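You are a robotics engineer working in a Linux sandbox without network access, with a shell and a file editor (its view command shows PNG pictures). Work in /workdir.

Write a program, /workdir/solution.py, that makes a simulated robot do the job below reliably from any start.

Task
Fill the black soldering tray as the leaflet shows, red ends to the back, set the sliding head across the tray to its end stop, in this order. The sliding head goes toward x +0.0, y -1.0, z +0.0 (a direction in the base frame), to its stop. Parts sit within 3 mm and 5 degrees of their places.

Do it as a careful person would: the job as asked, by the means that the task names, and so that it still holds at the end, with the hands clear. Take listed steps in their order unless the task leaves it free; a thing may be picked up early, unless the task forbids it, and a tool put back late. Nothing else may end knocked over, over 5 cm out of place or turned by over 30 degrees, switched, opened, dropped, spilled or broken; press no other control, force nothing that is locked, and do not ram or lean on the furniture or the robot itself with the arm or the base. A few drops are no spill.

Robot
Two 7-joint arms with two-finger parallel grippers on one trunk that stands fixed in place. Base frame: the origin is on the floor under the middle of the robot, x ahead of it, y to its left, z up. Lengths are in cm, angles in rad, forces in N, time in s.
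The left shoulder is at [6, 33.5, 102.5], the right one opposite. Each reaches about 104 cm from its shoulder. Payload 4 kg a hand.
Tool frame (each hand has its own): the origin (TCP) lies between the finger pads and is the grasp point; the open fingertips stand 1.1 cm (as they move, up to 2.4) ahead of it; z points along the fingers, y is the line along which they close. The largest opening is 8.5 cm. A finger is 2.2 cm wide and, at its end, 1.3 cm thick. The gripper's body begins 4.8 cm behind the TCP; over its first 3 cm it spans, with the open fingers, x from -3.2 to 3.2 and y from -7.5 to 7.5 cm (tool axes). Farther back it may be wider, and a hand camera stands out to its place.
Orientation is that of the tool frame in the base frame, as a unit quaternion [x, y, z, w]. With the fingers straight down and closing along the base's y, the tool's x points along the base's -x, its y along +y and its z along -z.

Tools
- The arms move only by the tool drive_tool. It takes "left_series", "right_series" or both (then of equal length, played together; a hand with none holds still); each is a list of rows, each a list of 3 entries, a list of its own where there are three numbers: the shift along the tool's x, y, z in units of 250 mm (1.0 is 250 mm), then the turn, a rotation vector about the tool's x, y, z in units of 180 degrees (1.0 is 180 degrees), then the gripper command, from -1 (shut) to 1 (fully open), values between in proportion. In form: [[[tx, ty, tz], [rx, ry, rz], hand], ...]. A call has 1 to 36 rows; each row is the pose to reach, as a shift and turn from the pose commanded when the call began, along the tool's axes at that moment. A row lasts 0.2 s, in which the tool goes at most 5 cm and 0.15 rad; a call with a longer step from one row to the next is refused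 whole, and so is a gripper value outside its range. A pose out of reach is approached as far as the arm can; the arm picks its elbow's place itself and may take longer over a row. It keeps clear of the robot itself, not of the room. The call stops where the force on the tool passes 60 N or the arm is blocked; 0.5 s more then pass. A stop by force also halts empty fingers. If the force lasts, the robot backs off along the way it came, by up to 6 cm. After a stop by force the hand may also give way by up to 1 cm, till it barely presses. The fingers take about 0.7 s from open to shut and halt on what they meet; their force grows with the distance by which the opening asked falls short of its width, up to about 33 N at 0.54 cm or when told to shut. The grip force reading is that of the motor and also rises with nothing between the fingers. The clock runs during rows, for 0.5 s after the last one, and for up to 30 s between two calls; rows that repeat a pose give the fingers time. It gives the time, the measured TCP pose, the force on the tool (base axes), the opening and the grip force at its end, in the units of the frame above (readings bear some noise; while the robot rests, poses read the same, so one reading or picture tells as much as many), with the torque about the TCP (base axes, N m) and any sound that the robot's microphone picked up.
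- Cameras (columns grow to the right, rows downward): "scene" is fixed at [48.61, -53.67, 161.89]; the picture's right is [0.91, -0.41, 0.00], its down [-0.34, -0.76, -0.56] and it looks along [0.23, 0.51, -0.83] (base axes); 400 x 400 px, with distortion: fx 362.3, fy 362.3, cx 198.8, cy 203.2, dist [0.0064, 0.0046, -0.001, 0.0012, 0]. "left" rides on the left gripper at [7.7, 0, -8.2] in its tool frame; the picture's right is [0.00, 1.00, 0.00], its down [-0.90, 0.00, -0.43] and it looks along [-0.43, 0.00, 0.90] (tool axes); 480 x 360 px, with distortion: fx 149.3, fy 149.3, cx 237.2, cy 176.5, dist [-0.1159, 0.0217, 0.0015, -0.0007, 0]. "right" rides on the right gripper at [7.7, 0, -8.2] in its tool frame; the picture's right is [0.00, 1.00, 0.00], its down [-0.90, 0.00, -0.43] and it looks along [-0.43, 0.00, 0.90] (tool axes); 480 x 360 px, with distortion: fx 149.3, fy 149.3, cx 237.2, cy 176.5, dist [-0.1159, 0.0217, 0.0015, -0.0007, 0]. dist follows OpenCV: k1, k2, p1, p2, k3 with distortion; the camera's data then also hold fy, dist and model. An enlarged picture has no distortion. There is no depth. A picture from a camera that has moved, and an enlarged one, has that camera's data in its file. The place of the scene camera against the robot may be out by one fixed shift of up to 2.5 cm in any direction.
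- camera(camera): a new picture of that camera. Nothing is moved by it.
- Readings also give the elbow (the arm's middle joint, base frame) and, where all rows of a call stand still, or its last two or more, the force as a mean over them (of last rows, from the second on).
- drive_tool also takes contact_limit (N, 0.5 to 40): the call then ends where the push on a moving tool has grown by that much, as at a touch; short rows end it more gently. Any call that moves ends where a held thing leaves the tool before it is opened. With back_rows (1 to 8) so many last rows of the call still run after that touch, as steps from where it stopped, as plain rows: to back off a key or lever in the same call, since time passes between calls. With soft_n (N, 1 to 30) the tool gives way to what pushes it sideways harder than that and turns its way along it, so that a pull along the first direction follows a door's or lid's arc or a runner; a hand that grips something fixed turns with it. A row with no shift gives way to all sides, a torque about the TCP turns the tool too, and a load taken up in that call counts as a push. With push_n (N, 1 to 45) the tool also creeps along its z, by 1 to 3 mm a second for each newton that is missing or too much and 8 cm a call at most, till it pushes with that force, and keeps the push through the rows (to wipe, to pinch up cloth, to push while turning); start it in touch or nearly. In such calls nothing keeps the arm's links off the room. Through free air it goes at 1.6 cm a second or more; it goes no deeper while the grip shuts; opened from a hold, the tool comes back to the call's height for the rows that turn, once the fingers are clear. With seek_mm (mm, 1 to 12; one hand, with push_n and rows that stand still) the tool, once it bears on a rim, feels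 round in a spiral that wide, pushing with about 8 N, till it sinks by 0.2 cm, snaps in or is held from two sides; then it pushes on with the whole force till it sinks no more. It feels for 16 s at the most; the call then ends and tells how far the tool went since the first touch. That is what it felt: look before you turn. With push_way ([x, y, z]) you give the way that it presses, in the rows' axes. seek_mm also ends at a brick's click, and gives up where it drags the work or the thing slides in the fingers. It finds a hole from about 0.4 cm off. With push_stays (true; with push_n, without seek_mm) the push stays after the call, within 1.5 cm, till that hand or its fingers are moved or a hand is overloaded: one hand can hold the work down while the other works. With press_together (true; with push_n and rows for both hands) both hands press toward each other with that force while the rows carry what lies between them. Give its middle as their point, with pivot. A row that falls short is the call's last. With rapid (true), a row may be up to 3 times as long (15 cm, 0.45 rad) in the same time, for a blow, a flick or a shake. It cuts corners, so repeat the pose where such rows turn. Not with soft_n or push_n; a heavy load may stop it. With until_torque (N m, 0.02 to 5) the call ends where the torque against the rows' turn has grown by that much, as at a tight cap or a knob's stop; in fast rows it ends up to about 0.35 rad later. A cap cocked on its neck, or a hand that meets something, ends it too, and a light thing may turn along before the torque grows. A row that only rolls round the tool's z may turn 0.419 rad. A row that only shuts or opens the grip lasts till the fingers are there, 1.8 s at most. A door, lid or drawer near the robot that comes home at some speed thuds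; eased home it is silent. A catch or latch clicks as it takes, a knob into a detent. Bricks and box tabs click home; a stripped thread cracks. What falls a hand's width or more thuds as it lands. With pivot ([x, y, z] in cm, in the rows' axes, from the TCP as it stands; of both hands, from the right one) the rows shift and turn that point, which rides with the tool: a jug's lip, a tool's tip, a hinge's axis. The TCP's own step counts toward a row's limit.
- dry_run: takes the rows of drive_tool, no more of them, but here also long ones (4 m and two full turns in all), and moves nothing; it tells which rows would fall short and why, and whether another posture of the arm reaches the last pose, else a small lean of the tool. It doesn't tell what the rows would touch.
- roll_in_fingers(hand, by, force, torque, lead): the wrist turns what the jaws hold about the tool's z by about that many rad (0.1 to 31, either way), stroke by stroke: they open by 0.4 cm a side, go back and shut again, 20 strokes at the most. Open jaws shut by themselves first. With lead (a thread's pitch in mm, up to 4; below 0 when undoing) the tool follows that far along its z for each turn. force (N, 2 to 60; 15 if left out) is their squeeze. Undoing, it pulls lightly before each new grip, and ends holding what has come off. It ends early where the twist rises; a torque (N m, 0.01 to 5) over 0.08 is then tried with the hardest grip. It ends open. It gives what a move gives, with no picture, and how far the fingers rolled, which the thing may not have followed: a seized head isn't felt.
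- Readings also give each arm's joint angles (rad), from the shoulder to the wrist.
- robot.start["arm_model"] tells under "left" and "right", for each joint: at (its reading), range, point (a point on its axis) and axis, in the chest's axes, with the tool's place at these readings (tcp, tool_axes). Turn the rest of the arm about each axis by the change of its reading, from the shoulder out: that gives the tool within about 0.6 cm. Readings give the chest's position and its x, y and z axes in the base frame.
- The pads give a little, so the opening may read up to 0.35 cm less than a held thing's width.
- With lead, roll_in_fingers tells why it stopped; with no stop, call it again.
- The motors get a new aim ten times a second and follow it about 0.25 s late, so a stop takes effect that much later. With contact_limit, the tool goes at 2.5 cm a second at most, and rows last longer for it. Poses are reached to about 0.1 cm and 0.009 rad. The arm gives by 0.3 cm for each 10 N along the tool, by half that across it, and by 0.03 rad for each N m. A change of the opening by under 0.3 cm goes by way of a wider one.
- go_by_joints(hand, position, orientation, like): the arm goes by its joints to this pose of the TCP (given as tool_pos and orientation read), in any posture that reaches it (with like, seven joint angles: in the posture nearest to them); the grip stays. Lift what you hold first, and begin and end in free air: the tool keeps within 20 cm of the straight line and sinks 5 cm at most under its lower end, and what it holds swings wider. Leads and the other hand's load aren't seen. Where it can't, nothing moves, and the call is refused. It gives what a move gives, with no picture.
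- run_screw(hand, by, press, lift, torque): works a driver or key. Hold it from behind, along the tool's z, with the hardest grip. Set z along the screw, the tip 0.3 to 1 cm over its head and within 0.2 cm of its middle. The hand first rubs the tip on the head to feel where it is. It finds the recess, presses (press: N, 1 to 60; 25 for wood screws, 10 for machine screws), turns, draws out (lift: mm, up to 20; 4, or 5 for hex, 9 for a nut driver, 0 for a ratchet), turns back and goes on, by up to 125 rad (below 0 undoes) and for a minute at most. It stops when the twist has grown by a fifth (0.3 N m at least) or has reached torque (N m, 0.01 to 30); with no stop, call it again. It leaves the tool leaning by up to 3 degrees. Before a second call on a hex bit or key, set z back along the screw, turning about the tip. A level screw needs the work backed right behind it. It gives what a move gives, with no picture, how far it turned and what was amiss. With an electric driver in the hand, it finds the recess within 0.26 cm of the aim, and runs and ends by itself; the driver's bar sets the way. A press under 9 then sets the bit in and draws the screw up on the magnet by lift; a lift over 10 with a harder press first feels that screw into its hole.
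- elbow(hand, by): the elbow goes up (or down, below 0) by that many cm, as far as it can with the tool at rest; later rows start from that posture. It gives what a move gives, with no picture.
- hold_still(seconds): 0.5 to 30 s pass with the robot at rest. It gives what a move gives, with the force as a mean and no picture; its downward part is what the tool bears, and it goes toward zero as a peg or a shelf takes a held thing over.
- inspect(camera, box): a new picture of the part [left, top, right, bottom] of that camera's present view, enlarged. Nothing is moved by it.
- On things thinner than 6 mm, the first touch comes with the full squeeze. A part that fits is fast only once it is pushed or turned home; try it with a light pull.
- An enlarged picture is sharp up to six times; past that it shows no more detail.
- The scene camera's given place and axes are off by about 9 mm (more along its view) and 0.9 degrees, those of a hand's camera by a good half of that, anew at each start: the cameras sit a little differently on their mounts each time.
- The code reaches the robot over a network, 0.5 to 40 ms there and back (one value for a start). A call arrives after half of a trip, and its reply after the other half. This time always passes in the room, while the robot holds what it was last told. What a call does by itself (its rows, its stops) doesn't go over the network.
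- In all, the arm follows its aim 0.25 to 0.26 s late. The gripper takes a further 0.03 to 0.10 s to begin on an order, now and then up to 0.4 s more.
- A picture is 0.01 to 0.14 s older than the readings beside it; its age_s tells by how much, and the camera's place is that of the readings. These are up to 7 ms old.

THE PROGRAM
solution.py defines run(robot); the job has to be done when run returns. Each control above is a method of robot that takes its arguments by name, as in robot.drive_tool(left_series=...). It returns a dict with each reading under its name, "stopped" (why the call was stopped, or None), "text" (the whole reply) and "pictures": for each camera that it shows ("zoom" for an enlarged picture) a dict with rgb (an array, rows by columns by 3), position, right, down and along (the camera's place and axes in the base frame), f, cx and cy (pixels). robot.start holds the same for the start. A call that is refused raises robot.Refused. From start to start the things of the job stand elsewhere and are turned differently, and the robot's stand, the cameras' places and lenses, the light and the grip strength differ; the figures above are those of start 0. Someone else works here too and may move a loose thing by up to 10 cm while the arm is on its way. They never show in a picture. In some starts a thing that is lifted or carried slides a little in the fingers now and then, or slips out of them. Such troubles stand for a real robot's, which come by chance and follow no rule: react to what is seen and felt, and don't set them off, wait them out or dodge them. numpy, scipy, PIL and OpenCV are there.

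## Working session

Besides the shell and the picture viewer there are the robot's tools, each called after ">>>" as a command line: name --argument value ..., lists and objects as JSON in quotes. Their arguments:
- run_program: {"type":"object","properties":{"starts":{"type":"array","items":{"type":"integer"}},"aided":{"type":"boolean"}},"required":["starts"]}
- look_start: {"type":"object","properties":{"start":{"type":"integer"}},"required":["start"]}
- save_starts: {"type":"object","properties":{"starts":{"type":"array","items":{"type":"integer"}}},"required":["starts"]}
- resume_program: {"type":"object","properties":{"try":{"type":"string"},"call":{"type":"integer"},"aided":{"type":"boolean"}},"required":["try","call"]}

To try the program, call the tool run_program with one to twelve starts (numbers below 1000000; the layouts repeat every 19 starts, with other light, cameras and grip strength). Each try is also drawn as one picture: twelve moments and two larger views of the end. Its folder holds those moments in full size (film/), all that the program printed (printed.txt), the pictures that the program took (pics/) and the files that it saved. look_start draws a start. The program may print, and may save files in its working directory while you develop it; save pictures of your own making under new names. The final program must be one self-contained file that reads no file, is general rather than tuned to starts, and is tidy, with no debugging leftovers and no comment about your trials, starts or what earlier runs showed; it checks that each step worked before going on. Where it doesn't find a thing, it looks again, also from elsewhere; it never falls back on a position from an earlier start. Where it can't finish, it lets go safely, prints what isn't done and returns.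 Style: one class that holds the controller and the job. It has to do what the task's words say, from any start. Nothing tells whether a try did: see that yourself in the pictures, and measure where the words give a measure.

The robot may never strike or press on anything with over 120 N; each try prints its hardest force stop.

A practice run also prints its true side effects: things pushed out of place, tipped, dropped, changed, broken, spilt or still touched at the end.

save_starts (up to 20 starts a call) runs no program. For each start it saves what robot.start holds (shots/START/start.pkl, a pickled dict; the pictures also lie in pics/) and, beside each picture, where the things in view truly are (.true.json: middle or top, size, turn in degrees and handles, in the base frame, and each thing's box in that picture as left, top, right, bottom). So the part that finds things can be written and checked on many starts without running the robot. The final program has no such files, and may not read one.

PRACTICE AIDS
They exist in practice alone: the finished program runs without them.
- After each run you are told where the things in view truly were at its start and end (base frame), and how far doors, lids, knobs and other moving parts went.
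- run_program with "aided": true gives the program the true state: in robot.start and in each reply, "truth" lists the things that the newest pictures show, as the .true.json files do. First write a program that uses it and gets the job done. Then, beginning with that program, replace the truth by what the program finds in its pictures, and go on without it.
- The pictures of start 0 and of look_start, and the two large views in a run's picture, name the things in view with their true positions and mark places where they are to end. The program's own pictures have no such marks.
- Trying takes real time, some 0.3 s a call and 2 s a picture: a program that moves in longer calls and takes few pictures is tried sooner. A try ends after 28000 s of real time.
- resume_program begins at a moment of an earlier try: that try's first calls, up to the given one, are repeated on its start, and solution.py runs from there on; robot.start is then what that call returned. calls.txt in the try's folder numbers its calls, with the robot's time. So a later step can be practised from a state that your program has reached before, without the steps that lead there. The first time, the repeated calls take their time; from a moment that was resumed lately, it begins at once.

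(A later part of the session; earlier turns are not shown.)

```bash
cd /workdir/dev/src; sed -n 1,270p e_job.py
```

```text
    # ------------------------------------------------------------ finding loose parts

    def on_tray(self, pose):
        """A pose's position in the tray's frame."""
        return carry(inv(self.tray), pose[:3, 3])

    def known(self, model):
        return [part for part in self.loose if part.model is model]

    def forget(self, parts):
        self.loose = [part for part in self.loose if all(part is not other for other in parts)]

    def accounted_for(self, model):
        """The poses of all parts of one kind that are in their slots or known to lie elsewhere."""
        seated = [self.tray @ slot.pose for slot in self.slots if slot.filled and slot.model is model]
        return seated + [part.pose for part in self.known(model)]

    def enter(self, model, pose, examined):
        """List a loose part, unless it is one that is accounted for or it cannot be on the bench."""
        x, y, z = self.on_tray(pose)
        new = all(distance(pose, other) > 1 for other in self.accounted_for(model))
        if new and x < 32 and abs(y) < 52 and BENCH - .5 < z < 6:
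            self.loose.append(Record(model=model, pose=pose, examined=examined))

    def notice(self, view, model):
        """Take a closer look at each patch in a view that may be an unknown part of some kind."""
        height = self.tray[2, 3] + BENCH + 1.3
        marks = [carry(self.tray, (7.15, y, -.36)) for y in COLUMNS if model is PANEL]
        for place, yaw in patches(view, model.patch, height):
            points = marks + [carry(pose, model.patch.centre) for pose in self.accounted_for(model)]
            if any(norm(on_level(view, pixels(view, point), height)[0] - place) < .8 for point in points):
                continue
            closer = self.look(place, 3 + model.bounds[1] + .8 * model.patch.centre[0])
            pose, quality = identify(closer, model, place, yaw)
            self.note("identify", model.name, quality, twist(pose))
            if quality > .65:
                self.enter(model, self.grounded(view, model, pose), examined=False)

    def grounded(self, view, model, pose):
        """A pose set upright and moved along the line of sight onto the bench, if the part seems to stand there."""
        level = self.tray[2, 3] + BENCH - model.bounds[4]
        place = on_level(view, pixels(view, pose[:3, 3]), level)[0]
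        upright = flat(.25 * pose[:3, 3] + .75 * place, heading(pose))
        apart = gap(carry(inv(self.tray) @ upright, skin(model.bounds, 1)), self.ground[1:]) > -.1
        standing = model is not PANEL and apart and pose[2, 2] > .99 and abs(pose[2, 3] - level) < 1
        return upright if standing else pose

    def examine(self, part):
        """Settle from several slanting views how a tumbled link lies; one view often leaves that open."""
        point, views = part.pose[:3, 3], []
        self.forget([part])
        self.use("left" if self.on_tray(part.pose)[1] > -5 else "right")
        self.asked[self.hand] = FULL_OPENING
        for yaw in (0, -50, -100, 50, -150):
            pose = next(self.viewpoints(point, 17, (-5, 10, 25, 45), (yaw,)), None)
            if pose is not None and len(views) < 3:
                self.travel(pose)
                views.append(self.look(point, 4))
        if not views:
            return
        pose, quality = reconcile(views, part.model, point)
        self.note("EXAMINE", quality, len(views), pose[:3, 3], "tilt", np.degrees(np.arccos(pose[2, 2])))
        if quality > .62:
            self.enter(part.model, pose, examined=True)

    def examine_all(self):
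        for part in self.known(LINK):
            if is_tumbled(part) and not part.examined:
                self.examine(part)

    def missing(self, model):
        """How many parts of one kind are neither in their slots nor known to lie elsewhere."""
        return sum(slot.model is model for slot in self.slots) - len(self.accounted_for(model))

    def survey(self, model, variant):
        """Look over the bench, from the likeliest place on, until all parts of one kind are accounted for."""
        away = 28 + .42 * model.bounds[1]
        for spot in sorted(self.SPOTS, key=lambda spot: norm(spot - self.on_tray(self.sought)[:2])):
            if self.missing(model) <= 0:
                return
            self.use("left" if spot[1] > 0 else "right")
            point = carry(self.tray, (*spot, BENCH))
            poses = list(islice(self.viewpoints(point, away), 2 * variant + 1))
            if poses:
                self.asked[self.hand] = FULL_OPENING
                self.travel(poses[-1])
                self.notice(self.look(point, away - 12.5), model)
                self.examine_all()

    def map_rack(self):
        """Note where the rack stands, from the panels that lie on it."""
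        places = [self.on_tray(part.pose) for part in self.known(PANEL)]
        self.ground = np.vstack([GROUND, *(RACK + np.repeat((x, y, -.85), 2) for x, y, z in places if x < -10 and z > -1.4)])

    # ------------------------------------------------------------ choosing a part and a grasp

    def wrist_turn(self, hand, start, goal):
        return np.degrees(abs(attitude(hand, goal) - attitude(hand, start))[2])

    def placing(self, hand, start, slot, hold, width, margin=1.0, swings=(0,)):
        """The nearest pose, in the tray's frame, in which a part that is held in some way can be set into a slot."""
        targets = [slot.pose @ flat(yaw=turn) for turn in slot.model.turns]
        targets.sort(key=lambda target: self.wrist_turn(hand, start, self.tray @ target @ inv(hold)))
        for target in [target @ frame(turn=swing * hold[1, :3]) for target, swing in product(targets, swings)]:
            tool = self.tray @ target @ inv(hold)
            if (tool[2, 2] < -.55 and tool[2, 0] > -.4 and reaches(hand, shifted(tool, self.ABOVE))
                    and self.room(tool, MACHINE, width) > margin and self.room(tool, TRAY.boxes, width) > .08
                    and self.room(tool, GROUND, width) > -.15):
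                return target
        return None

    def carrying(self, hand, tool, slot, grasp):
        """What it costs to bring a part from a grasp into a slot, with a fresh grasp on the way if need be."""
        hold = pinched(inv(grasp.tool))
        target = self.placing(hand, tool, slot, hold, grasp.width, 2.5)
        if target is None:
            _, tilt, fall = set_down(frame(), slot.model, hold, grasp.width)
            return 4 + tilt / 10 + 4 * (tilt > 42) + 2 * fall
        return self.wrist_turn(hand, tool, self.tray @ target @ inv(hold)) / 150

    def leeway(self, tool, opening, part):
        """How far the open hand stays from everything but the part that it is after."""
        points = carry(tool, gripper_skin(opening))
        others = [(other.pose, other.model.boxes) for other in self.loose if other is not part]
        others += [(self.tray @ slot.pose, slot.model.boxes) for slot in self.slots if slot.filled]
        others = [other for other in others if distance(other[0], tool) < 7 + other[1].max()]
        return min(gap(carry(inv(pose), points), boxes) for pose, boxes in [(self.tray, FIXTURES), *others])

    def way_out(self, hand, tool, grasp, part):
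        """The roomiest straight way from a grasp up into the open, and the room along it."""
        back, aside = -tool[:3, 2], np.array([0, SIDE[hand], 0])
        ways = [4.2 * unit(way) for way in (part.pose[:3, :3] @ grasp.up, back, back + (.4, 0, 0), back + .4 * aside)]
        rooms = [min(.9, *(self.leeway(shifted(tool, way * share), grasp.opening, part) for share in (.15, .3, .5, .75, 1)))
                 if way[2] > 2 and reaches(hand, shifted(tool, way)) else -9 for way in ways]
        return ways[np.argmax(rooms)], max(rooms)

    def plan(self, slot, parts, hands=HANDS):
        """The best part for a slot, and the hand and grasp with which to take it."""
        best = Record(cost=45, part=None)
        for (part, ways), hand in product([(part, ways_to_take(part)) for part in parts], hands):
            middle = self.on_tray(part.pose)
            base = (norm(middle - slot.pose[:3, 3]) / 25 + .5 * (hand != self.hand)
                    + max(0, -SIDE[hand] * middle[1]) / 10 + max(0, -SIDE[hand] * slot.pose[1, 3]) / 10)
            for grasp in ways:
                cost, tool = base + grasp.cost, part.pose @ grasp.tool
                if cost > best.cost:
                    break
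                if (not reaches(hand, tool) or tool[2, 2] > -.55
                        or self.room(tool, self.ground, grasp.width or grasp.opening) < -.12):
                    continue
                room = self.leeway(tool, grasp.opening, part)
                cost += sum(4 for other in self.failed if distance(tool, other) < 1 and angle(tool, other) < 12)
                cost += 3 * max(0, -tool[2, 0] - .2)
                if cost + crowding(room) < best.cost and grasp.width:
                    cost += self.carrying(hand, tool, slot, grasp)
                if cost + crowding(room) < best.cost:
                    way, room_out = self.way_out(hand, tool, grasp, part)
                    cost += crowding(min(room, room_out))
                    if cost < best.cost:
                        best = Record(cost=cost, part=part, hand=hand, grasp=grasp, way=way, room=min(room, room_out))
        return best if best.part else None

    # ------------------------------------------------------------ picking up

    def best_seen(self, model, pose):
        """Where to look for a part under the hand; of a bar, the end on the camera's side has to be in view."""
        along = pose[:3, 0] * (self.here()[:3, 0] @ pose[:3, 0])
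        return pose[:3, 3] + 6 * along * (model is BAR)

    def sight(self, part):
        """A part's pose as seen from close by, or None if it is no longer there."""
        model = part.model
        view = self.look(self.best_seen(model, part.pose), 3.5 + .8 * model.bounds[1])
        guesses = [part.pose @ flat(yaw=turn) for turn in np.arange(-2, 3) * 5 / model.bounds[1]]
        tilt = .02 if part.pose[2, 2] > .995 else .1
        pose, quality = locate(view, model, guesses, 1.0, (.5, .5, .3, tilt, tilt, .2))
        self.note("sight", quality, twist(inv(part.pose) @ pose))
        if quality < (.5 if part.examined else .78):
            part.examined = False
            for place, yaw in patches(view, model.patch, part.pose[2, 3]):
                if norm(place - carry(part.pose, model.patch.centre)) < 1.2:
                    pose, quality = max((pose, quality), identify(view, model, place, yaw), key=lambda find: find[1])
                    self.note("resight", quality, twist(inv(part.pose) @ pose))
        return self.grounded(view, model, pose) if quality > .5 else None

    def grip(self, part, grasp):
        """Shut the fingers on a part. It counts as held if it has the right width; a tumbled link has many."""
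        self.set_opening(0)
        self.forget([part])
        narrowest, widest = (.55, 2.5) if is_tumbled(part) else (grasp.width - .35, grasp.width + .25)
        if narrowest < self.opening() < widest:
            self.held = Record(model=part.model, width=self.opening(), narrowest=narrowest - .2,
                               hold=pinched(inv(self.here()) @ part.pose))
            self.vacated.append(part)
        else:
            self.set_opening(grasp.opening)

    def sweep_out(self, part, grasp):
        """Close the fingers most of the way, at an even height over the bench, so that one of them pushes a link along."""
        start = self.here()
        for opening in (7.6, 6.4, 4.8, 2.4):
            self.drive([start @ frame((0, 0, fingertip(FULL_OPENING) - fingertip(opening)))])
            self.set_opening(opening)
        self.set_opening(3.2)
        part.pose, part.examined = part.pose @ frame(grasp.sweep), False

    def pick(self, plan):
        """Take a part up, unless it turns out to lie elsewhere than thought, or has to be swept out first."""
        part, grasp = plan.part, plan.grasp
        self.note("PLAN", plan.hand, part.model.name, part.pose[:3, 3], "cost", plan.cost, "room", plan.room, "att", np.degrees(attitude(plan.hand, part.pose @ grasp.tool)).round(), grasp.width, grasp.opening, plan.way)
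        self.use(plan.hand)
        self.set_opening(grasp.opening if grasp.width else 2)
        self.failed.append(part.pose @ grasp.tool)
        self.sought = part.pose
        self.travel(shifted(part.pose @ grasp.tool, plan.way))
        self.set_opening(grasp.opening)
        pose = self.sight(part)
        if pose is None:
            self.forget([part])
            raise Mishap(f"a {part.model.name} is not where it was")
        tool = pose @ grasp.tool
        moved, part.pose = distance(pose, part.pose) > .7 or angle(pose, part.pose) > 12, pose
        room = self.leeway(tool, grasp.opening, part)
        self.note("room now", room, "stretch", stretch(self.hand, tool))
        if moved or room < min(plan.room, .5) - .15 or stretch(self.hand, tool) > REACH + .25:
            part.examined = part.examined and not moved
            self.failed.pop()
            return
        legs = [(shifted(tool, .85 * plan.way), .4), (shifted(tool, .45 * plan.way), .4), (tool, .18)]
        left = self.feel(legs, 4) if room > .6 else self.feel(legs, 7, soft=3)
        self.note("approach left", left)
        down = left < 1.3 * grasp.bite
        if down and grasp.width:
            self.grip(part, grasp)
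        elif down:
            self.sweep_out(part, grasp)
        above = shifted(self.here(), plan.way * (1 - left / norm(plan.way)))
        if self.feel([(above, .5)], 12, soft=30 if room > .6 else 5) > 3 and self.held:
            self.let_go()
        if self.held or down and not grasp.width:
            self.failed.pop()
        else:
            raise Mishap(f"a {part.model.name} could not be gripped")

    # ------------------------------------------------------------ setting down

    def look_at_slot(self, slot, pose):
        """A view of a part at or over its slot, and the tray's pose as that view shows it."""
        model = slot.model
        view = self.look(self.best_seen(model, pose) + (0, 0, -1), 4 + (.7 if model is BAR else .55) * model.bounds[1])
        screens = [(pose, model.bounds[None])]
        screens += [(self.tray @ other.pose, other.model.bounds[None]) for other in self.slots if other.filled]
        tray, quality = locate(view, TRAY, [self.tray], .4, (.3, .3, .2, .0005, .0005, .02), screens)
        self.note("local tray", quality, twist(inv(self.tray) @ tray))
        return view, tray if quality > .5 else self.tray

    def check_hold(self, view):
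        """Measure how the part sits in the fingers; tells whether it could be made out."""
        model, hold = self.held.model, self.held.hold
        edges, ways = model.gripped or model, [unit(np.cross(view.tool[:3, 1], (0, 0, 1)))]
        across, reach = abs(hold[1, :3]) > .7, min(1.3, .2 * model.bounds[1])
        spread = np.r_[np.where(across, .1, (reach, reach, reach / 4)), np.where(across, .03, .01)]
        pose, quality = locate(view, edges, [view.tool @ hold], reach, spread, ways=ways)
        self.note("hold", quality, twist(inv(view.tool @ hold) @ pose), twist(inv(view.tool) @ pose)[:3])
        if quality < .82:
            slips = [shifted(view.tool @ hold @ frame(turn=tilt * hold[1, :3]), (0, 0, -drop))
                     for drop, tilt in product(np.arange(-1, 7) * .17, np.arange(-4, 5) * model.swing)]
            slid, fitting = locate(view, edges, slips, reach, spread * (1, 1, 2, 2, 2, 1), ways=ways)
            self.note("wide hold", fitting, twist(inv(view.tool @ hold) @ slid))
            if fitting > max(.65, quality + .15):
```

```bash
cd /workdir/dev/src; sed -n 271,500p e_job.py; cat z_run.py
```

```text
                pose, quality = slid, fitting
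        if quality > .55:
            self.held.hold = inv(view.tool) @ pose
        return quality > .55

    def let_go(self):
        """Open the fingers wider than any of the part, and draw them off it."""
        span = np.ptp(carry(self.held.hold, skin(self.held.model.bounds, np.inf))[:, 1])
        self.held = None
        self.set_opening(max(span, self.opening()) + .45)
        self.feel([(shifted(self.here(), (0, 0, 3.8)), .5)], 12)

    def line_up(self, slot):
        """Bring the held part over its slot; gives the tool pose that will seat it, or None if there is none."""
        tray, looked_from = self.tray, None
        swings = (0, .05, -.05, .1, -.1) if slot.model is LINK else (0,)
        for _ in range(5):
            target = self.placing(self.hand, self.here(), slot, self.held.hold, self.held.width, swings=swings)
            if target is None:
                break
            tool = tray @ target @ inv(self.held.hold)
            hover = shifted(tool, self.HOVER)
            if looked_from is not None and distance(looked_from, hover) < .7 and angle(looked_from, hover) < 3:
                return tool
            if distance(self.here(), hover) > 1.5 or angle(self.here(), hover) > 10:
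                self.travel(shifted(tool, self.ABOVE))
            self.feel([(hover, .5)], 4)
            view, tray = self.look_at_slot(slot, self.here() @ self.held.hold)
            if not self.check_hold(view):
                break
            looked_from = view.tool
        return None

    def insert(self, slot):
        """Lower the held part into its slot, wobbling it if it catches; tells whether it went in."""
        aside = self.tray[:3, 0] * .2 * np.sign(slot.pose[0, 3]) * (slot.model is PANEL)
        for wobble in (.1 * (slot.model is BAR), .1, .15, .1):
            tool = self.line_up(slot)
            if tool is None:
                break
            legs = [(shifted(tool, aside + (0, 0, 2.3)), .4)]
            if slot.model is PANEL:
                legs += [(shifted(tool, aside + (0, 0, .9)), .25), (shifted(tool, (0, 0, .65)), .15)]
            left = self.feel(legs + [(shifted(tool, (0, 0, -.12)), .06 if wobble else .11)], 8 if wobble else 5, wobble)
            self.note("INSERT", slot.model.name, "wobble", wobble, "left", left)
            if left < .35:
                self.let_go()
                return True
            self.feel([(shifted(self.here(), (0, 0, 3.5 - left)), .5)], 12)
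        return False

    def suits_for_leaving(self, tool):
        """Whether the held part can be left at a tool pose, and taken well from there even if it falls over."""
        pose = tool @ self.held.hold
        corners, top = carry(pose, skin(self.held.model.bounds, 1)), pose[:3, 2]
        again = leaning(pose[:3, 3] + (0, 0, 2), np.degrees(np.arctan2(-top[1], -top[0])), 45)
        tools = [tool, again] if top[2] < .75 else [tool]
        return (all(reaches(self.hand, shifted(tool, self.ABOVE)) for tool in tools)
                and all(self.leeway(tool, round(self.held.width + 1.5, 1), None) > 1 for tool in tools)
                and self.room(tool, self.ground, self.held.width) > -.15
                and gap(carry(inv(self.tray), corners), np.vstack([MACHINE, NEIGHBOURS, GROUND[1]])) > 1
                and all(gap(carry(inv(part.pose), corners), part.model.boxes) > 2 for part in self.loose))

    def put_aside(self):
        """Set the held part down on a free place, as nearly upright as the hand can, to take it afresh."""
        model, hand, hold = self.held.model, self.hand, self.held.hold
        places = [part.pose @ flat(yaw=yaw) for part in self.vacated for yaw in (0, 180)
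                  if part.model is model is not LINK and part.pose[2, 2] > .998 and self.on_tray(part.pose)[0] < 10]
        places += [self.tray @ flat((x, SIDE[hand] * y, BENCH - model.bounds[4]), yaw)
                   for x, y, yaw in product((5, -1, -6), (34, 38), range(0, 360, 30))]
        tools = [set_down(place, model, hold, self.held.width)[0] for place in places]
        tools.sort(key=lambda tool: distance(tool, self.here()) + self.wrist_turn(hand, self.here(), tool) / 8)
        tool = next(filter(self.suits_for_leaving, tools), None)
        if tool is None:
            raise Mishap("there is no free place on the bench")
        self.note("ASIDE", (tool @ hold)[:3, 3], "tilt", np.degrees(np.arccos(min(1, (tool @ hold)[2, 2]))), "att", np.degrees(attitude(hand, tool)).round())
        self.travel(shifted(tool, self.ABOVE))
        self.feel([(shifted(tool, (0, 0, 1.5)), .4), (shifted(tool, (0, 0, -.8)), .12)], 3)
        self.sought = self.here() @ hold
        self.failed.append(self.here())
        self.let_go()

    def looks_seated(self, slot):
        """Whether the hand's camera shows a part lying true in a slot."""
        view, tray = self.look_at_slot(slot, self.tray @ slot.pose)
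        edges = slot.model.seated or slot.model
        pose, quality = locate(view, edges, [tray @ slot.pose], .4, (.3, .3, .1, .03, .03, .1))
        off, corners = inv(tray @ slot.pose) @ pose, skin(slot.model.bounds, np.inf)
        worst = norm(carry(off, corners) - corners, axis=1).max()
        self.note("SEATED", slot.model.name, quality, worst, twist(off))
        return quality > .55 and worst < (.6 if slot.model is BAR else .33) and abs(twist(off)[5]) < np.radians(4)

    def is_seated(self, slot):
        """Check a slot from where the hand is and, in doubt, from better places."""
        if self.looks_seated(slot):
            return True
        self.asked[self.hand] = FULL_OPENING
        for pose in islice(self.viewpoints((self.tray @ slot.pose)[:3, 3], 17 + slot.model.bounds[1]), 0, 4, 3):
            self.travel(pose)
            if self.looks_seated(slot):
                return True
        return False

    def fetch(self, slot):
        """Look for parts that suit a slot, as far as need be, and take one up; strays on the tray come first."""
        model = slot.model
        self.examine_all()
        if not self.known(model) or self.missing(model) > 0 and self.searches < 2:
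            self.survey(model, self.searches % 3)
            self.searches += self.missing(model) > 0
        if self.ground is GROUND:
            self.map_rack()
        strays = [part for part in self.known(model) if norm(self.on_tray(part.pose)[:2] / (10.5, 18), np.inf) < 1]
        inside = [part for part in strays if distance(part.pose, self.tray @ slot.pose) < .6]
        if inside and self.is_seated(slot):
            slot.filled = True
            self.forget(inside)
            return
        plan = self.plan(slot, strays) or self.plan(slot, self.known(model))
        if plan is None:
            self.forget(self.known(model))
            self.searches += 1
        else:
            self.pick(plan)

    def fill(self, slot):
        """Get a part into a slot, starting over after any mishap."""
        self.sought, self.searches = self.tray @ flat((*slot.model.usual, 0)), 0
        for _ in range(20):
            try:
                if not self.held:
                    self.fetch(slot)
                if self.held and self.insert(slot):
                    self.sought = self.here()
                    slot.filled = self.is_seated(slot)
                elif self.held:
                    self.put_aside()
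            except Mishap as mishap:
                self.note("MISHAP", mishap)
                self.sought = self.here()
                self.withdraw()
            if slot.filled:
                return
        raise Mishap(f"a {slot.model.name} would not go into its place")

    def fill_all(self, model):
        """Fill the slots for one kind of part, and look them over once more before they get covered."""
        slots = [slot for slot in self.slots if slot.model is model]
        for _ in range(3):
            for slot in slots:
                if not slot.filled:
                    self.fill(slot)
            self.asked[self.hand] = FULL_OPENING
            self.travel(next(self.viewpoints(self.tray[:3, 3], 24)))
            for slot in slots:
                slot.filled = self.is_seated(slot)
            if all(slot.filled for slot in slots):
                return
        raise Mishap(f"a {model.name} does not stay in its place")

    # ------------------------------------------------------------ the head

    def handle_grip(self, along):
        return self.tray @ leaning((0, along, 17.2), -30, 30)

    def find_head(self, likely):
        """How far along the rail the head stands, going by its yellow spool; the likeliest place is tried first."""
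        for along in [likely, *range(HEAD_START, HEAD_STOP - 1, -8)]:
            self.move(shifted(self.handle_grip(along), (-3, 0, 7)))
            view = self.look(carry(self.tray, (10, along, 11)), 12)
            spots = np.argwhere(coloured(view, (58, 90), 70))[:, ::-1]
            points = carry(inv(self.tray), on_level(view, spots, self.tray[2, 3] + 12.5))
            places = points[(abs(points[:, 0] - 10.2) < 3) & (abs(points[:, 1] - along) < 9), 1]
            if len(places) > 100:
                low, high = np.percentile(places, (3, 97))
                self.note("HEAD", len(places), low, high)
                if 2.3 < high - low < 5:
                    return (low + high) / 2
        raise Mishap("the head is not to be found")

    def slide_head(self):
        """Take the head by its handle and ease it along the rail to its stop."""
        self.use("left")
        self.asked[self.hand] = FULL_OPENING
        self.travel(shifted(self.handle_grip(HEAD_START), (-3, 0, 7)))
        along = self.find_head(HEAD_START)
        for _ in range(4):
            self.move(shifted(self.handle_grip(along), (-3, 0, 7)))
            if self.feel([(self.handle_grip(along), .5)], 6) < .5:
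                self.set_opening(0)
            felt_stop = False
            if 2.4 < self.opening() < 4.5:
                self.feel([(self.handle_grip(min(along, HEAD_STOP + 1)), .5)], 25, soft=10)
                felt_stop = self.feel([(self.handle_grip(HEAD_STOP - 1.2), .1)], 10, soft=10) > .3
            self.set_opening(FULL_OPENING)
            self.move(shifted(self.here(), (-3, 0, 7)))
            along = self.find_head(self.on_tray(self.here())[1])
            if felt_stop and along < HEAD_STOP + .6:
                self.move(self.home_pose())
                return
        raise Mishap("the head did not get to its stop")

    # ------------------------------------------------------------ the whole job

    def give_up(self):
        """Set down whatever is held, and take the hand away."""
        for step in (self.withdraw, lambda: self.held and self.put_aside(), lambda: self.travel(self.home_pose())):
            try:
                step()
            except Mishap as mishap:
                print(f"While clearing up, {mishap}.")

    def run(self):
        try:
            for self.hand in HANDS:
                self.untwist()
            for hand in HANDS[::-1]:
                self.use(hand)
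                self.calibrate()
            for model in (PANEL, LINK, BAR):
                self.fill_all(model)
            self.slide_head()
            print("Done: the tray is filled and the head stands at its stop.")
        except Mishap as mishap:
            missing = [slot.model.name for slot in self.slots if not slot.filled]
            print(f"Not done: {mishap}. Parts not in place: {', '.join(missing) or 'none'}. The head is not at its stop.")
            if self.tray is not None:
                self.give_up()


def run(robot):
    TrayJob(robot).run()
```

```bash
cd /workdir/dev; for f in tail.py t_bars.py t_chaos.py t_full.py lib.py lg2.sh lg3.sh /tmp/w/b1.py /tmp/w/v1.py /tmp/w/ed.py; do echo "### $f"; cat $f; done
```

```text
### tail.py

import pickle as _pickle
_log=open('log.txt','w',buffering=1)
def log(*a): print(*a,file=_log)
np.set_printoptions(suppress=True,precision=3,linewidth=190)
class Spy:
    def __init__(s,robot):
        s.robot=robot; s.start=robot.start; s.Refused=robot.Refused; s.n=0; s.truth=None; s.t=0
    def __getattr__(s,name):
        f=getattr(s.robot,name)
        def g(**k):
            try: r=f(**k)
            except s.Refused as e:
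                log('REFUSED',name,e); raise
            s.n+=1; s.last=r; s.t=r.get('time',s.t)
            if r.get('truth') is not None: s.truth=r['truth']
            if name not in('inspect','camera'):
                h='left' if 'left_series' in k or k.get('hand')=='left' else 'right'
                o={a:b for a,b in k.items() if 'series' not in a and a not in('hand','position','orientation','like')}
                if h+'_tool_pos' in r:
                    log(f"  [{s.n}] t={r['time']:.1f} {name[:5]} {h[0]} n={len(k.get(h+'_series',[]))} p={r[h+'_tool_pos']} F={r[h+'_ft_force']} w={r[h+'_gripper_width']} g={r[h+'_grasp_force']} q={np.round(r[h+'_joint angles'],1).tolist()} {o or ''} {(r['stopped'] or '')[:100]}")
                t=r['text']
                extra=[l for l in t.split('\n') if not any(l.startswith(p) for p in ('time','left_','right_','chest','left joints allow','right joints allow','stops so far'))]
                if extra and any(x.strip() for x in extra) and 'changed by as much' not in t: log('     TEXT',' | '.join(extra)[:400])
            return r
        return g
class Dev(TrayJob):
    k=0
    def note(s,*a): log('#',*[round(float(x),3) if isinstance(x,(float,np.floating)) else x for x in a])
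    def look(s,point,radius):
        v=super().look(point,radius); s.k+=1; v.k=s.k; hand=s.hand
        pic=s.robot.last['pictures']['zoom']
        import sys
        who=sys._getframe(1).f_code.co_name; who2=sys._getframe(2).f_code.co_name
        _pickle.dump(dict(pic=pic,tool=v.tool,mount=s.mount[hand],opening=s.opening(),hand=hand,tray=s.tray,truth=s.robot.truth,who=who,who2=who2,point=point,filled=[x.filled for x in s.slots],hold=None if not s.held else (s.held.model.name,s.held.hold)),open(f'v{s.k:03d}.pkl','wb'))
        log(f'  [{s.robot.n}] look {s.k} {who} {hand} {np.round(point,1)} r={radius:.1f}')
        if s.robot.truth and who in('sight','look_at_slot','put_aside'):
            near=[t for t in s.robot.truth if 'yaw' in t and any(n in t['name'] for n in('solar','link','bar'))]
            if near:
                t=min(near,key=lambda t:norm(np.array(t['centre'])-point)); log('   truth',t['name'][-5:],t['centre'],t['yaw'],t['tilt'])
        return v
    def fill(s,slot):
        pass
        s.save(); log('# FILL',s.slots.index(slot) if 0 else [x is slot for x in s.slots].index(True),slot.model.name,'call',s.robot.n,'t',s.robot.t)
        return super().fill(slot)
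    def save(s):
        d={k:getattr(s,k) for k in('mount','tool','averaged','asked','hand','tray','ground','failed')}
        d['filled']=[x.filled for x in s.slots]
        for k in('loose','vacated'): d[k]=[(p.model.name,p.pose) for p in getattr(s,k)]
        d['lens']={h:{k:(v if k!='rgb' else v[:,:,:1]*0) for k,v in s.lens[h].items()} for h in HANDS}
        _pickle.dump(d,open(f'state{s.robot.n}.pkl','wb'))
    @classmethod
    def resume(cls,robot,f):
        d=_pickle.load(open(f,'rb')); n=int(f.split('state')[-1][:-4])
        spy=Spy(robot); spy.n=n; spy.start=dict(robot.start,pictures=d['lens']); s=cls(spy)
        M=dict(panel=PANEL,link=LINK,bar=BAR)
        for k in('mount','tool','averaged','asked','hand','tray','ground','failed'): setattr(s,k,d[k])
        for k in('loose','vacated'): setattr(s,k,[Record(model=M[a],pose=b,examined=False) for a,b in d[k]])
        for x,y in zip(s.slots,d['filled']): x.filled=y
        return s
### t_bars.py
class Chaos(Dev):
    drops=0
    def fill_all(s,model):
        if model is BAR: super().fill_all(model)
    def slide_head(s): pass
    def fill(s,slot):
        if not hasattr(s,'rng'): s.rng=np.random.default_rng(int(abs(s.robot.start['left_tool_pos'][0]*1000+s.robot.start['left_tool_pos'][1]*77777)))
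        s.drops=0; s.surveys=0
        return super().fill(slot)
    def survey(s,model,variant):
        s.surveys+=1
        if s.surveys>12: raise SystemExit
        super().survey(model,variant)
        log('# TRUTH',[(t['centre'],t.get('yaw'),t.get('tilt')) for t in s.robot.truth or [] if 'bar' in t['name']])
    def command(s,control,**k):
        key=f'{s.hand}_series'
        if s.drops<4 and s.held and control=='drive_tool' and len(k[key])>8 and len(k)==1:
            rows=k[key]; n=len(rows); i=int(s.rng.integers(5,n)); g=2*(s.held.width+1.2)/8.5-1
            rows=rows[:i]+[[*rows[min(i+m,n-1)][:2],g] for m in range(2)]; rows=rows[:36]
            s.drops+=1; log('# CHAOS drop',s.held.model.name,i,n)
            super().command(control,**{key:rows})
            super().command(control,**{key:[[[0,0,0],[0,0,0],g]]*2})
            return super().command(control,**{key:[[[0,0,0],[0,0,0],-1]]})
        return super().command(control,**k)
def run(robot):
    try: Chaos(Spy(robot)).run()
    except SystemExit: print('stopped')
### t_chaos.py
class Chaos(Dev):
    P=dict(panel=.7,link=.8,bar=.9)
    def fill(s,slot):
        if not hasattr(s,'rng'): s.rng=np.random.default_rng(int(abs(s.robot.start['left_tool_pos'][0]*1000+s.robot.start['left_tool_pos'][1]*77777))); s.seen=set()
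        s.armed=id(slot) not in s.seen and s.rng.random()<s.P[slot.model.name]; s.seen.add(id(slot))
        return super().fill(slot)
    def command(s,control,**k):
        key=f'{s.hand}_series'
        if getattr(s,'armed',0) and s.held and control=='drive_tool' and len(k[key])>3 and (len(k)==1 and s.rng.random()<.85 or k.get('contact_limit')==4):
            rows=k[key]; n=len(rows); i=int(s.rng.integers(1,n)); g=2*(s.held.width+1.2)/8.5-1
            rows=rows[:i]+[[*rows[min(i+m,n-1)][:2],g] for m in range(2)]; rows=rows[:36]
            s.armed=False; log('# CHAOS drop',s.held.model.name,i,n)
            super().command(control,**{key:rows})
            super().command(control,**{key:[[[0,0,0],[0,0,0],g]]*2})
            return super().command(control,**{key:[[[0,0,0],[0,0,0],-1]]})
        return super().command(control,**k)
def run(robot):
    j=Chaos(Spy(robot))
    j.run()
### t_full.py
def run(robot):
    Dev(Spy(robot)).run()
### lib.py
import glob,pickle,sys,os,time
exec(''.join(open(_f).read() for _f in sorted(glob.glob('/workdir/dev/src/[a-y]_*.py'))))
np.set_printoptions(suppress=True,precision=3,linewidth=170)
def load(f): return pickle.load(open(f,'rb'))
def show(f,im): cv2.imwrite(f,np.ascontiguousarray(im[:,:,::-1]) if im.ndim==3 else im)
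def mkview(pic,tool,mount,opening,hand=None):
    T=tool@mount
    return Record(rgb=pic['rgb'],hsv=cv2.cvtColor(cv2.GaussianBlur(pic['rgb'],(0,0),.7),cv2.COLOR_RGB2HSV),image=np.log(cv2.GaussianBlur(pic['rgb'].astype(np.float32),(0,0),.7)+20),focus=pic['f'],centre=np.array([pic['cx'],pic['cy']]),world=inv(T),eye=T[:3,3],tool=tool,screens=[(tool,gripper_boxes(opening))],opening=opening,hand=hand)
def oldview(f,mount=None):
    d=load(f); h=d['hand']; r=d['read']
    tool=frame(r[h+'_tool_pos'],Rotation.from_quat(r[h+'_orientation']).as_rotvec())
    return mkview(d['pic'],tool,MOUNT if mount is None else mount,r[h+'_gripper_width'],h)
def overlay(v,P,s=2,col=(255,0,255),im=None,r=20):
    if im is None: im=cv2.resize(v.rgb,None,fx=s,fy=s,interpolation=cv2.INTER_CUBIC)
    for u,w in (pixels(v,P)+.5)*s-.5:
        if abs(u)<5000 and abs(w)<5000: cv2.circle(im,(int(u*16),int(w*16)),r,col,-1,16,4)
    return im
def draw(v,model,T,s=2,col=(255,0,255),im=None,screens=()):
    e,n=shown_edges(v,model,T,screens); return overlay(v,carry(T,e[:,:3]),s,col,im)
def wire(v,T,boxes,s=2,col=(255,0,255),im=None):
    if im is None: im=cv2.resize(v.rgb,None,fx=s,fy=s,interpolation=cv2.INTER_CUBIC)
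    for b in boxes:
        C=np.array(list(product(b[0:2],b[2:4],b[4:6]))); uv=(pixels(v,carry(T,C))+.5)*s-.5
        for i in range(8):
            for k in (1,2,4):
                if not i&k and abs(uv[[i,i|k]]).max()<5000: cv2.line(im,tuple((uv[i]*16).astype(int)),tuple((uv[i|k]*16).astype(int)),col,1,16,4)
    return im
def tile(ims,cols):
    h=max(i.shape[0] for i in ims); w=max(i.shape[1] for i in ims)
    out=np.zeros((h*((len(ims)+cols-1)//cols),w*cols,3),np.uint8)
    for k,i in enumerate(ims): out[k//cols*h:k//cols*h+i.shape[0],k%cols*w:k%cols*w+i.shape[1]]=i
    return out
def yaw(T): return np.degrees(np.arctan2(T[1,0],T[0,0]))
def ortho(v,T,x0,x1,y0,y1,res=0.02,step=1):
    X,Y=np.meshgrid(np.arange(x1,x0,-res),np.arange(y1,y0,-res),indexing='ij')
    uv=pixels(v,carry(T,np.stack([X,Y,0*X],-1))).astype(np.float32)
    im=cv2.remap(v.rgb,uv[...,0],uv[...,1],cv2.INTER_CUBIC)
    xs=np.arange(np.floor(x1/step)*step,x0,-step); ys=np.arange(np.floor(y1/step)*step,y0,-step)
    for x in xs:
        r=int(round((x1-x)/res)); cv2.putText(im,f'{x:g}',(2,r+4),0,0.35,(255,0,255))
        for y in ys: cv2.circle(im,(int(round((y1-y)/res)),r),1,(255,0,255),-1)
    for y in ys: cv2.putText(im,f'{y:g}',(int(round((y1-y)/res))-6,12),0,0.35,(255,0,255))
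    return im
def newview(f,mount=None):
    d=load(f); v=mkview(d['pic'],d['tool'],d['mount'] if mount is None else mount,d['opening'],d['hand']); v.d=d; return v
def status(v,model,P,s,screens=()):
    im=cv2.resize(v.rgb,None,fx=s,fy=s,interpolation=cv2.INTER_CUBIC)
    e,n=shown_edges(v,model,P,screens); overlay(v,carry(P,e[:,:3]),s,(255,0,255),im)
    f=find_edges(v,model,P,.06,screens)
    miss=((pixels(v,carry(P,f.points))-f.spots)*f.normals).sum(1)/f.slack
    for (u,w),m in zip((f.spots+.5)*s-.5,miss): cv2.circle(im,(int(u*16),int(w*16)),20,(0,255,0) if abs(m)<1 else (0,255,255),-1,16,4)
    return im
### lg2.sh
#!/bin/bash
# lg2.sh RUN FROM [TO]: compact log
sed -n "/$2/,${3:-\$}p" /workdir/runs/$1/log.txt | sed 's/ q=\[[^]]*\]//; s/contact_limit/c/; s/the force on the tool.*//; s/drive //; s/  */ /g' | cut -c1-170 | grep -v 'local tray'
### lg3.sh
#!/bin/bash
# lg3.sh RUN [FROM] [TO]: key events only; plain slots are left out
sed -n "/${2:-FILL}/,${3:-\$}p" /workdir/runs/$1/log.txt | grep -E '^# (FILL|PLAN|CHAOS|MISHAP|INSERT|ASIDE|EXAMINE|SEATED|HEAD|resight|wide)|REFUSED|NOT DONE' | python3 -c "
import sys,re
blocks=[[]]
for l in sys.stdin:
    l=re.sub(r'\s+',' ',l.strip('# \n')).replace('[ ','['); w=l.split()
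    if w[0]=='SEATED' and float(w[2])>.6 and float(w[3])<.3: continue
    if w[0]=='INSERT' and float(w[5])<.2 and (float(w[3])==0 or w[1]=='bar'): continue
    if w[0]=='wide' and float(w[2])>.75: continue
    l=re.sub(r'(\d\.\d)\d+',r'\1',l) if w[0] in('PLAN','ASIDE','EXAMINE') else re.sub(r'(\d\.\d\d)\d+',r'\1',l)
    if w[0]=='PLAN': l=l[:l.rindex('[')]
    if w[0] in('FILL','HEAD') : blocks.append([])
    blocks[-1].append(l)
for b in blocks:
    if len(b)>2 or any('NOT' in x or 'MISHAP' in x for x in b): print('\n  '.join(b))
"
### /tmp/w/b1.py
exec(open('/workdir/dev/lib.py').read())
def up(pose): return max((pose @ frame(turn=(k * np.pi / 2, 0, 0)) for k in range(4)), key=lambda pose: pose[2, 2])
def holes(v,pose): return locate(v,BAR.holes,[up(pose)],.4,(.2,.2,.05,.01,.01,.01))[1]
def one(f):
    d=load(f)
    if d['who']!='notice' or d['pic']['f']>700: return
    v=newview(f); v.screens.append((d['tray'],MACHINE)); H=d['tray'][2,3]+BENCH+1.3
    T=[t for t in d['truth'] or [] if 'bar' in t['name']]
    t0=time.process_time(); ps=list(patches(v,BAR.patch,H)); t0=time.process_time()-t0
    out=[]
    for place,yw in ps:
        if norm(place-d['point'])>5: continue
        t1=time.process_time(); P,q=identify(v,BAR,place,yw); t1=time.process_time()-t1
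        s=f"{f[14:]} n={len(ps)} q={q:.2f} holes={holes(v,P):.2f} tilt {np.degrees(np.arccos(up(P)[2,2])):.0f} t={t0:.1f},{t1:.1f}"
        if T:
            t=min(T,key=lambda t:norm(np.array(t['centre'])-P[:3,3])); s+=f" true tilt {t['tilt']} err {(P[:3,3]-t['centre']).round(1)} yaw {(heading(P)-t['yaw']+90)%180-90:.1f}"
        else: s+=f" {P[:3,3].round(1)}"
        out.append(s)
    return '\n'.join(out)
from multiprocessing import Pool
fs=eval(sys.argv[1])
for o in Pool(2).imap(one,fs):
    if o: print(o,flush=True)
### /tmp/w/v1.py
exec(open('/workdir/dev/lib.py').read())
ims=[]
for a in sys.argv[1:]:
    run,ks=a.split(':')
    for k in ks.split(','):
        d=load(f'/workdir/runs/{run}/v{int(k):03d}.pkl'); im=d['pic']['rgb'].copy()
        s=480/im.shape[1]; im=cv2.resize(im,None,fx=s,fy=s,interpolation=cv2.INTER_AREA)
        cv2.putText(im,f'{run} {k} {d["who"]}',(4,14),0,.45,(255,255,0)); ims.append(im)
show('/tmp/w/a.png',tile(ims,3))
### /tmp/w/ed.py
import sys
def sub(f,a,b,n=1):
    p='/workdir/dev/src/'+f; s=open(p).read()
    assert s.count(a)>=1,(f,a)
    assert n!=1 or s.count(a)==1,(f,a,s.count(a))
    open(p,'w').write(s.replace(a,b))
def between(f,a,b,new):
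    p='/workdir/dev/src/'+f; s=open(p).read()
    i=s.index(a); j=s.index(b,i) if b else len(s)
    open(p,'w').write(s[:i]+new+s[j:])
```

```bash
cd /workdir/runs; ls | tail -30 | tr '\n' ' '; echo; for r in 033* 034*; do echo -n "$r: "; awk '/# PLAN/{b=($4=="bar")} b&&/approach left/{getline; match($0,/w=[0-9.]+ g=[0-9.]+/); printf "%s; ", substr($0,RSTART,RLENGTH)}' $r/log.txt; echo; done
```

```text
029_start1 029_start7 030_start3 030_start6 031_start3 031_start6 032_start38 032_start40 032_start45 032_start49 032_start50 032_start53 032_start54 032_start55 033_start100 033_start101 033_start102 033_start103 033_start104 033_start105 033_start106 033_start107 033_start108 033_start109 033_start110 033_start111 034_start0 034_start1 034_start3 034_start6 
033_start100: 
033_start101: w=1.38 g=19.4; w=1.42 g=19.9; 
033_start102: w=1.38 g=36.5; w=1.39 g=36.6; 
033_start103: w=1.4 g=30.7; w=1.4 g=31.5; 
033_start104: w=1.4 g=30.8; w=1.39 g=30.5; 
033_start105: w=1.38 g=38.3; w=1.39 g=37.5; 
033_start106: w=1.4 g=33.1; w=1.4 g=32.9; 
033_start107: w=1.4 g=44.1; w=1.39 g=44.3; 
033_start108: w=1.4 g=22.0; w=1.4 g=22.0; 
033_start109: w=1.4 g=20.8; w=1.4 g=21.2; 
033_start110: w=1.41 g=20.0; w=1.4 g=20.1; 
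033_start111: w=1.38 g=42.8; w=1.41 g=42.8; 
034_start0: w=1.4 g=32.7; w=1.4 g=32.9; w=1.38 g=32.2; w=1.4 g=33.1; w=1.39 g=32.9; w=1.39 g=33.2; w=1.39 g=33.0; w=1.39 g=32.8; w=1.41 g=33.0; w=1.43 g=33.3; w=1.39 g=32.5; w=1.41 g=32.5; 
034_start1: w=1.4 g=30.7; w=1.4 g=31.3; w=1.42 g=31.1; 
034_start3: w=1.36 g=38.3; w=1.39 g=38.5; w=1.39 g=38.6; w=1.4 g=38.7; w=1.4 g=38.9; 
034_start6: w=1.36 g=22.6; w=1.4 g=22.5; 
```

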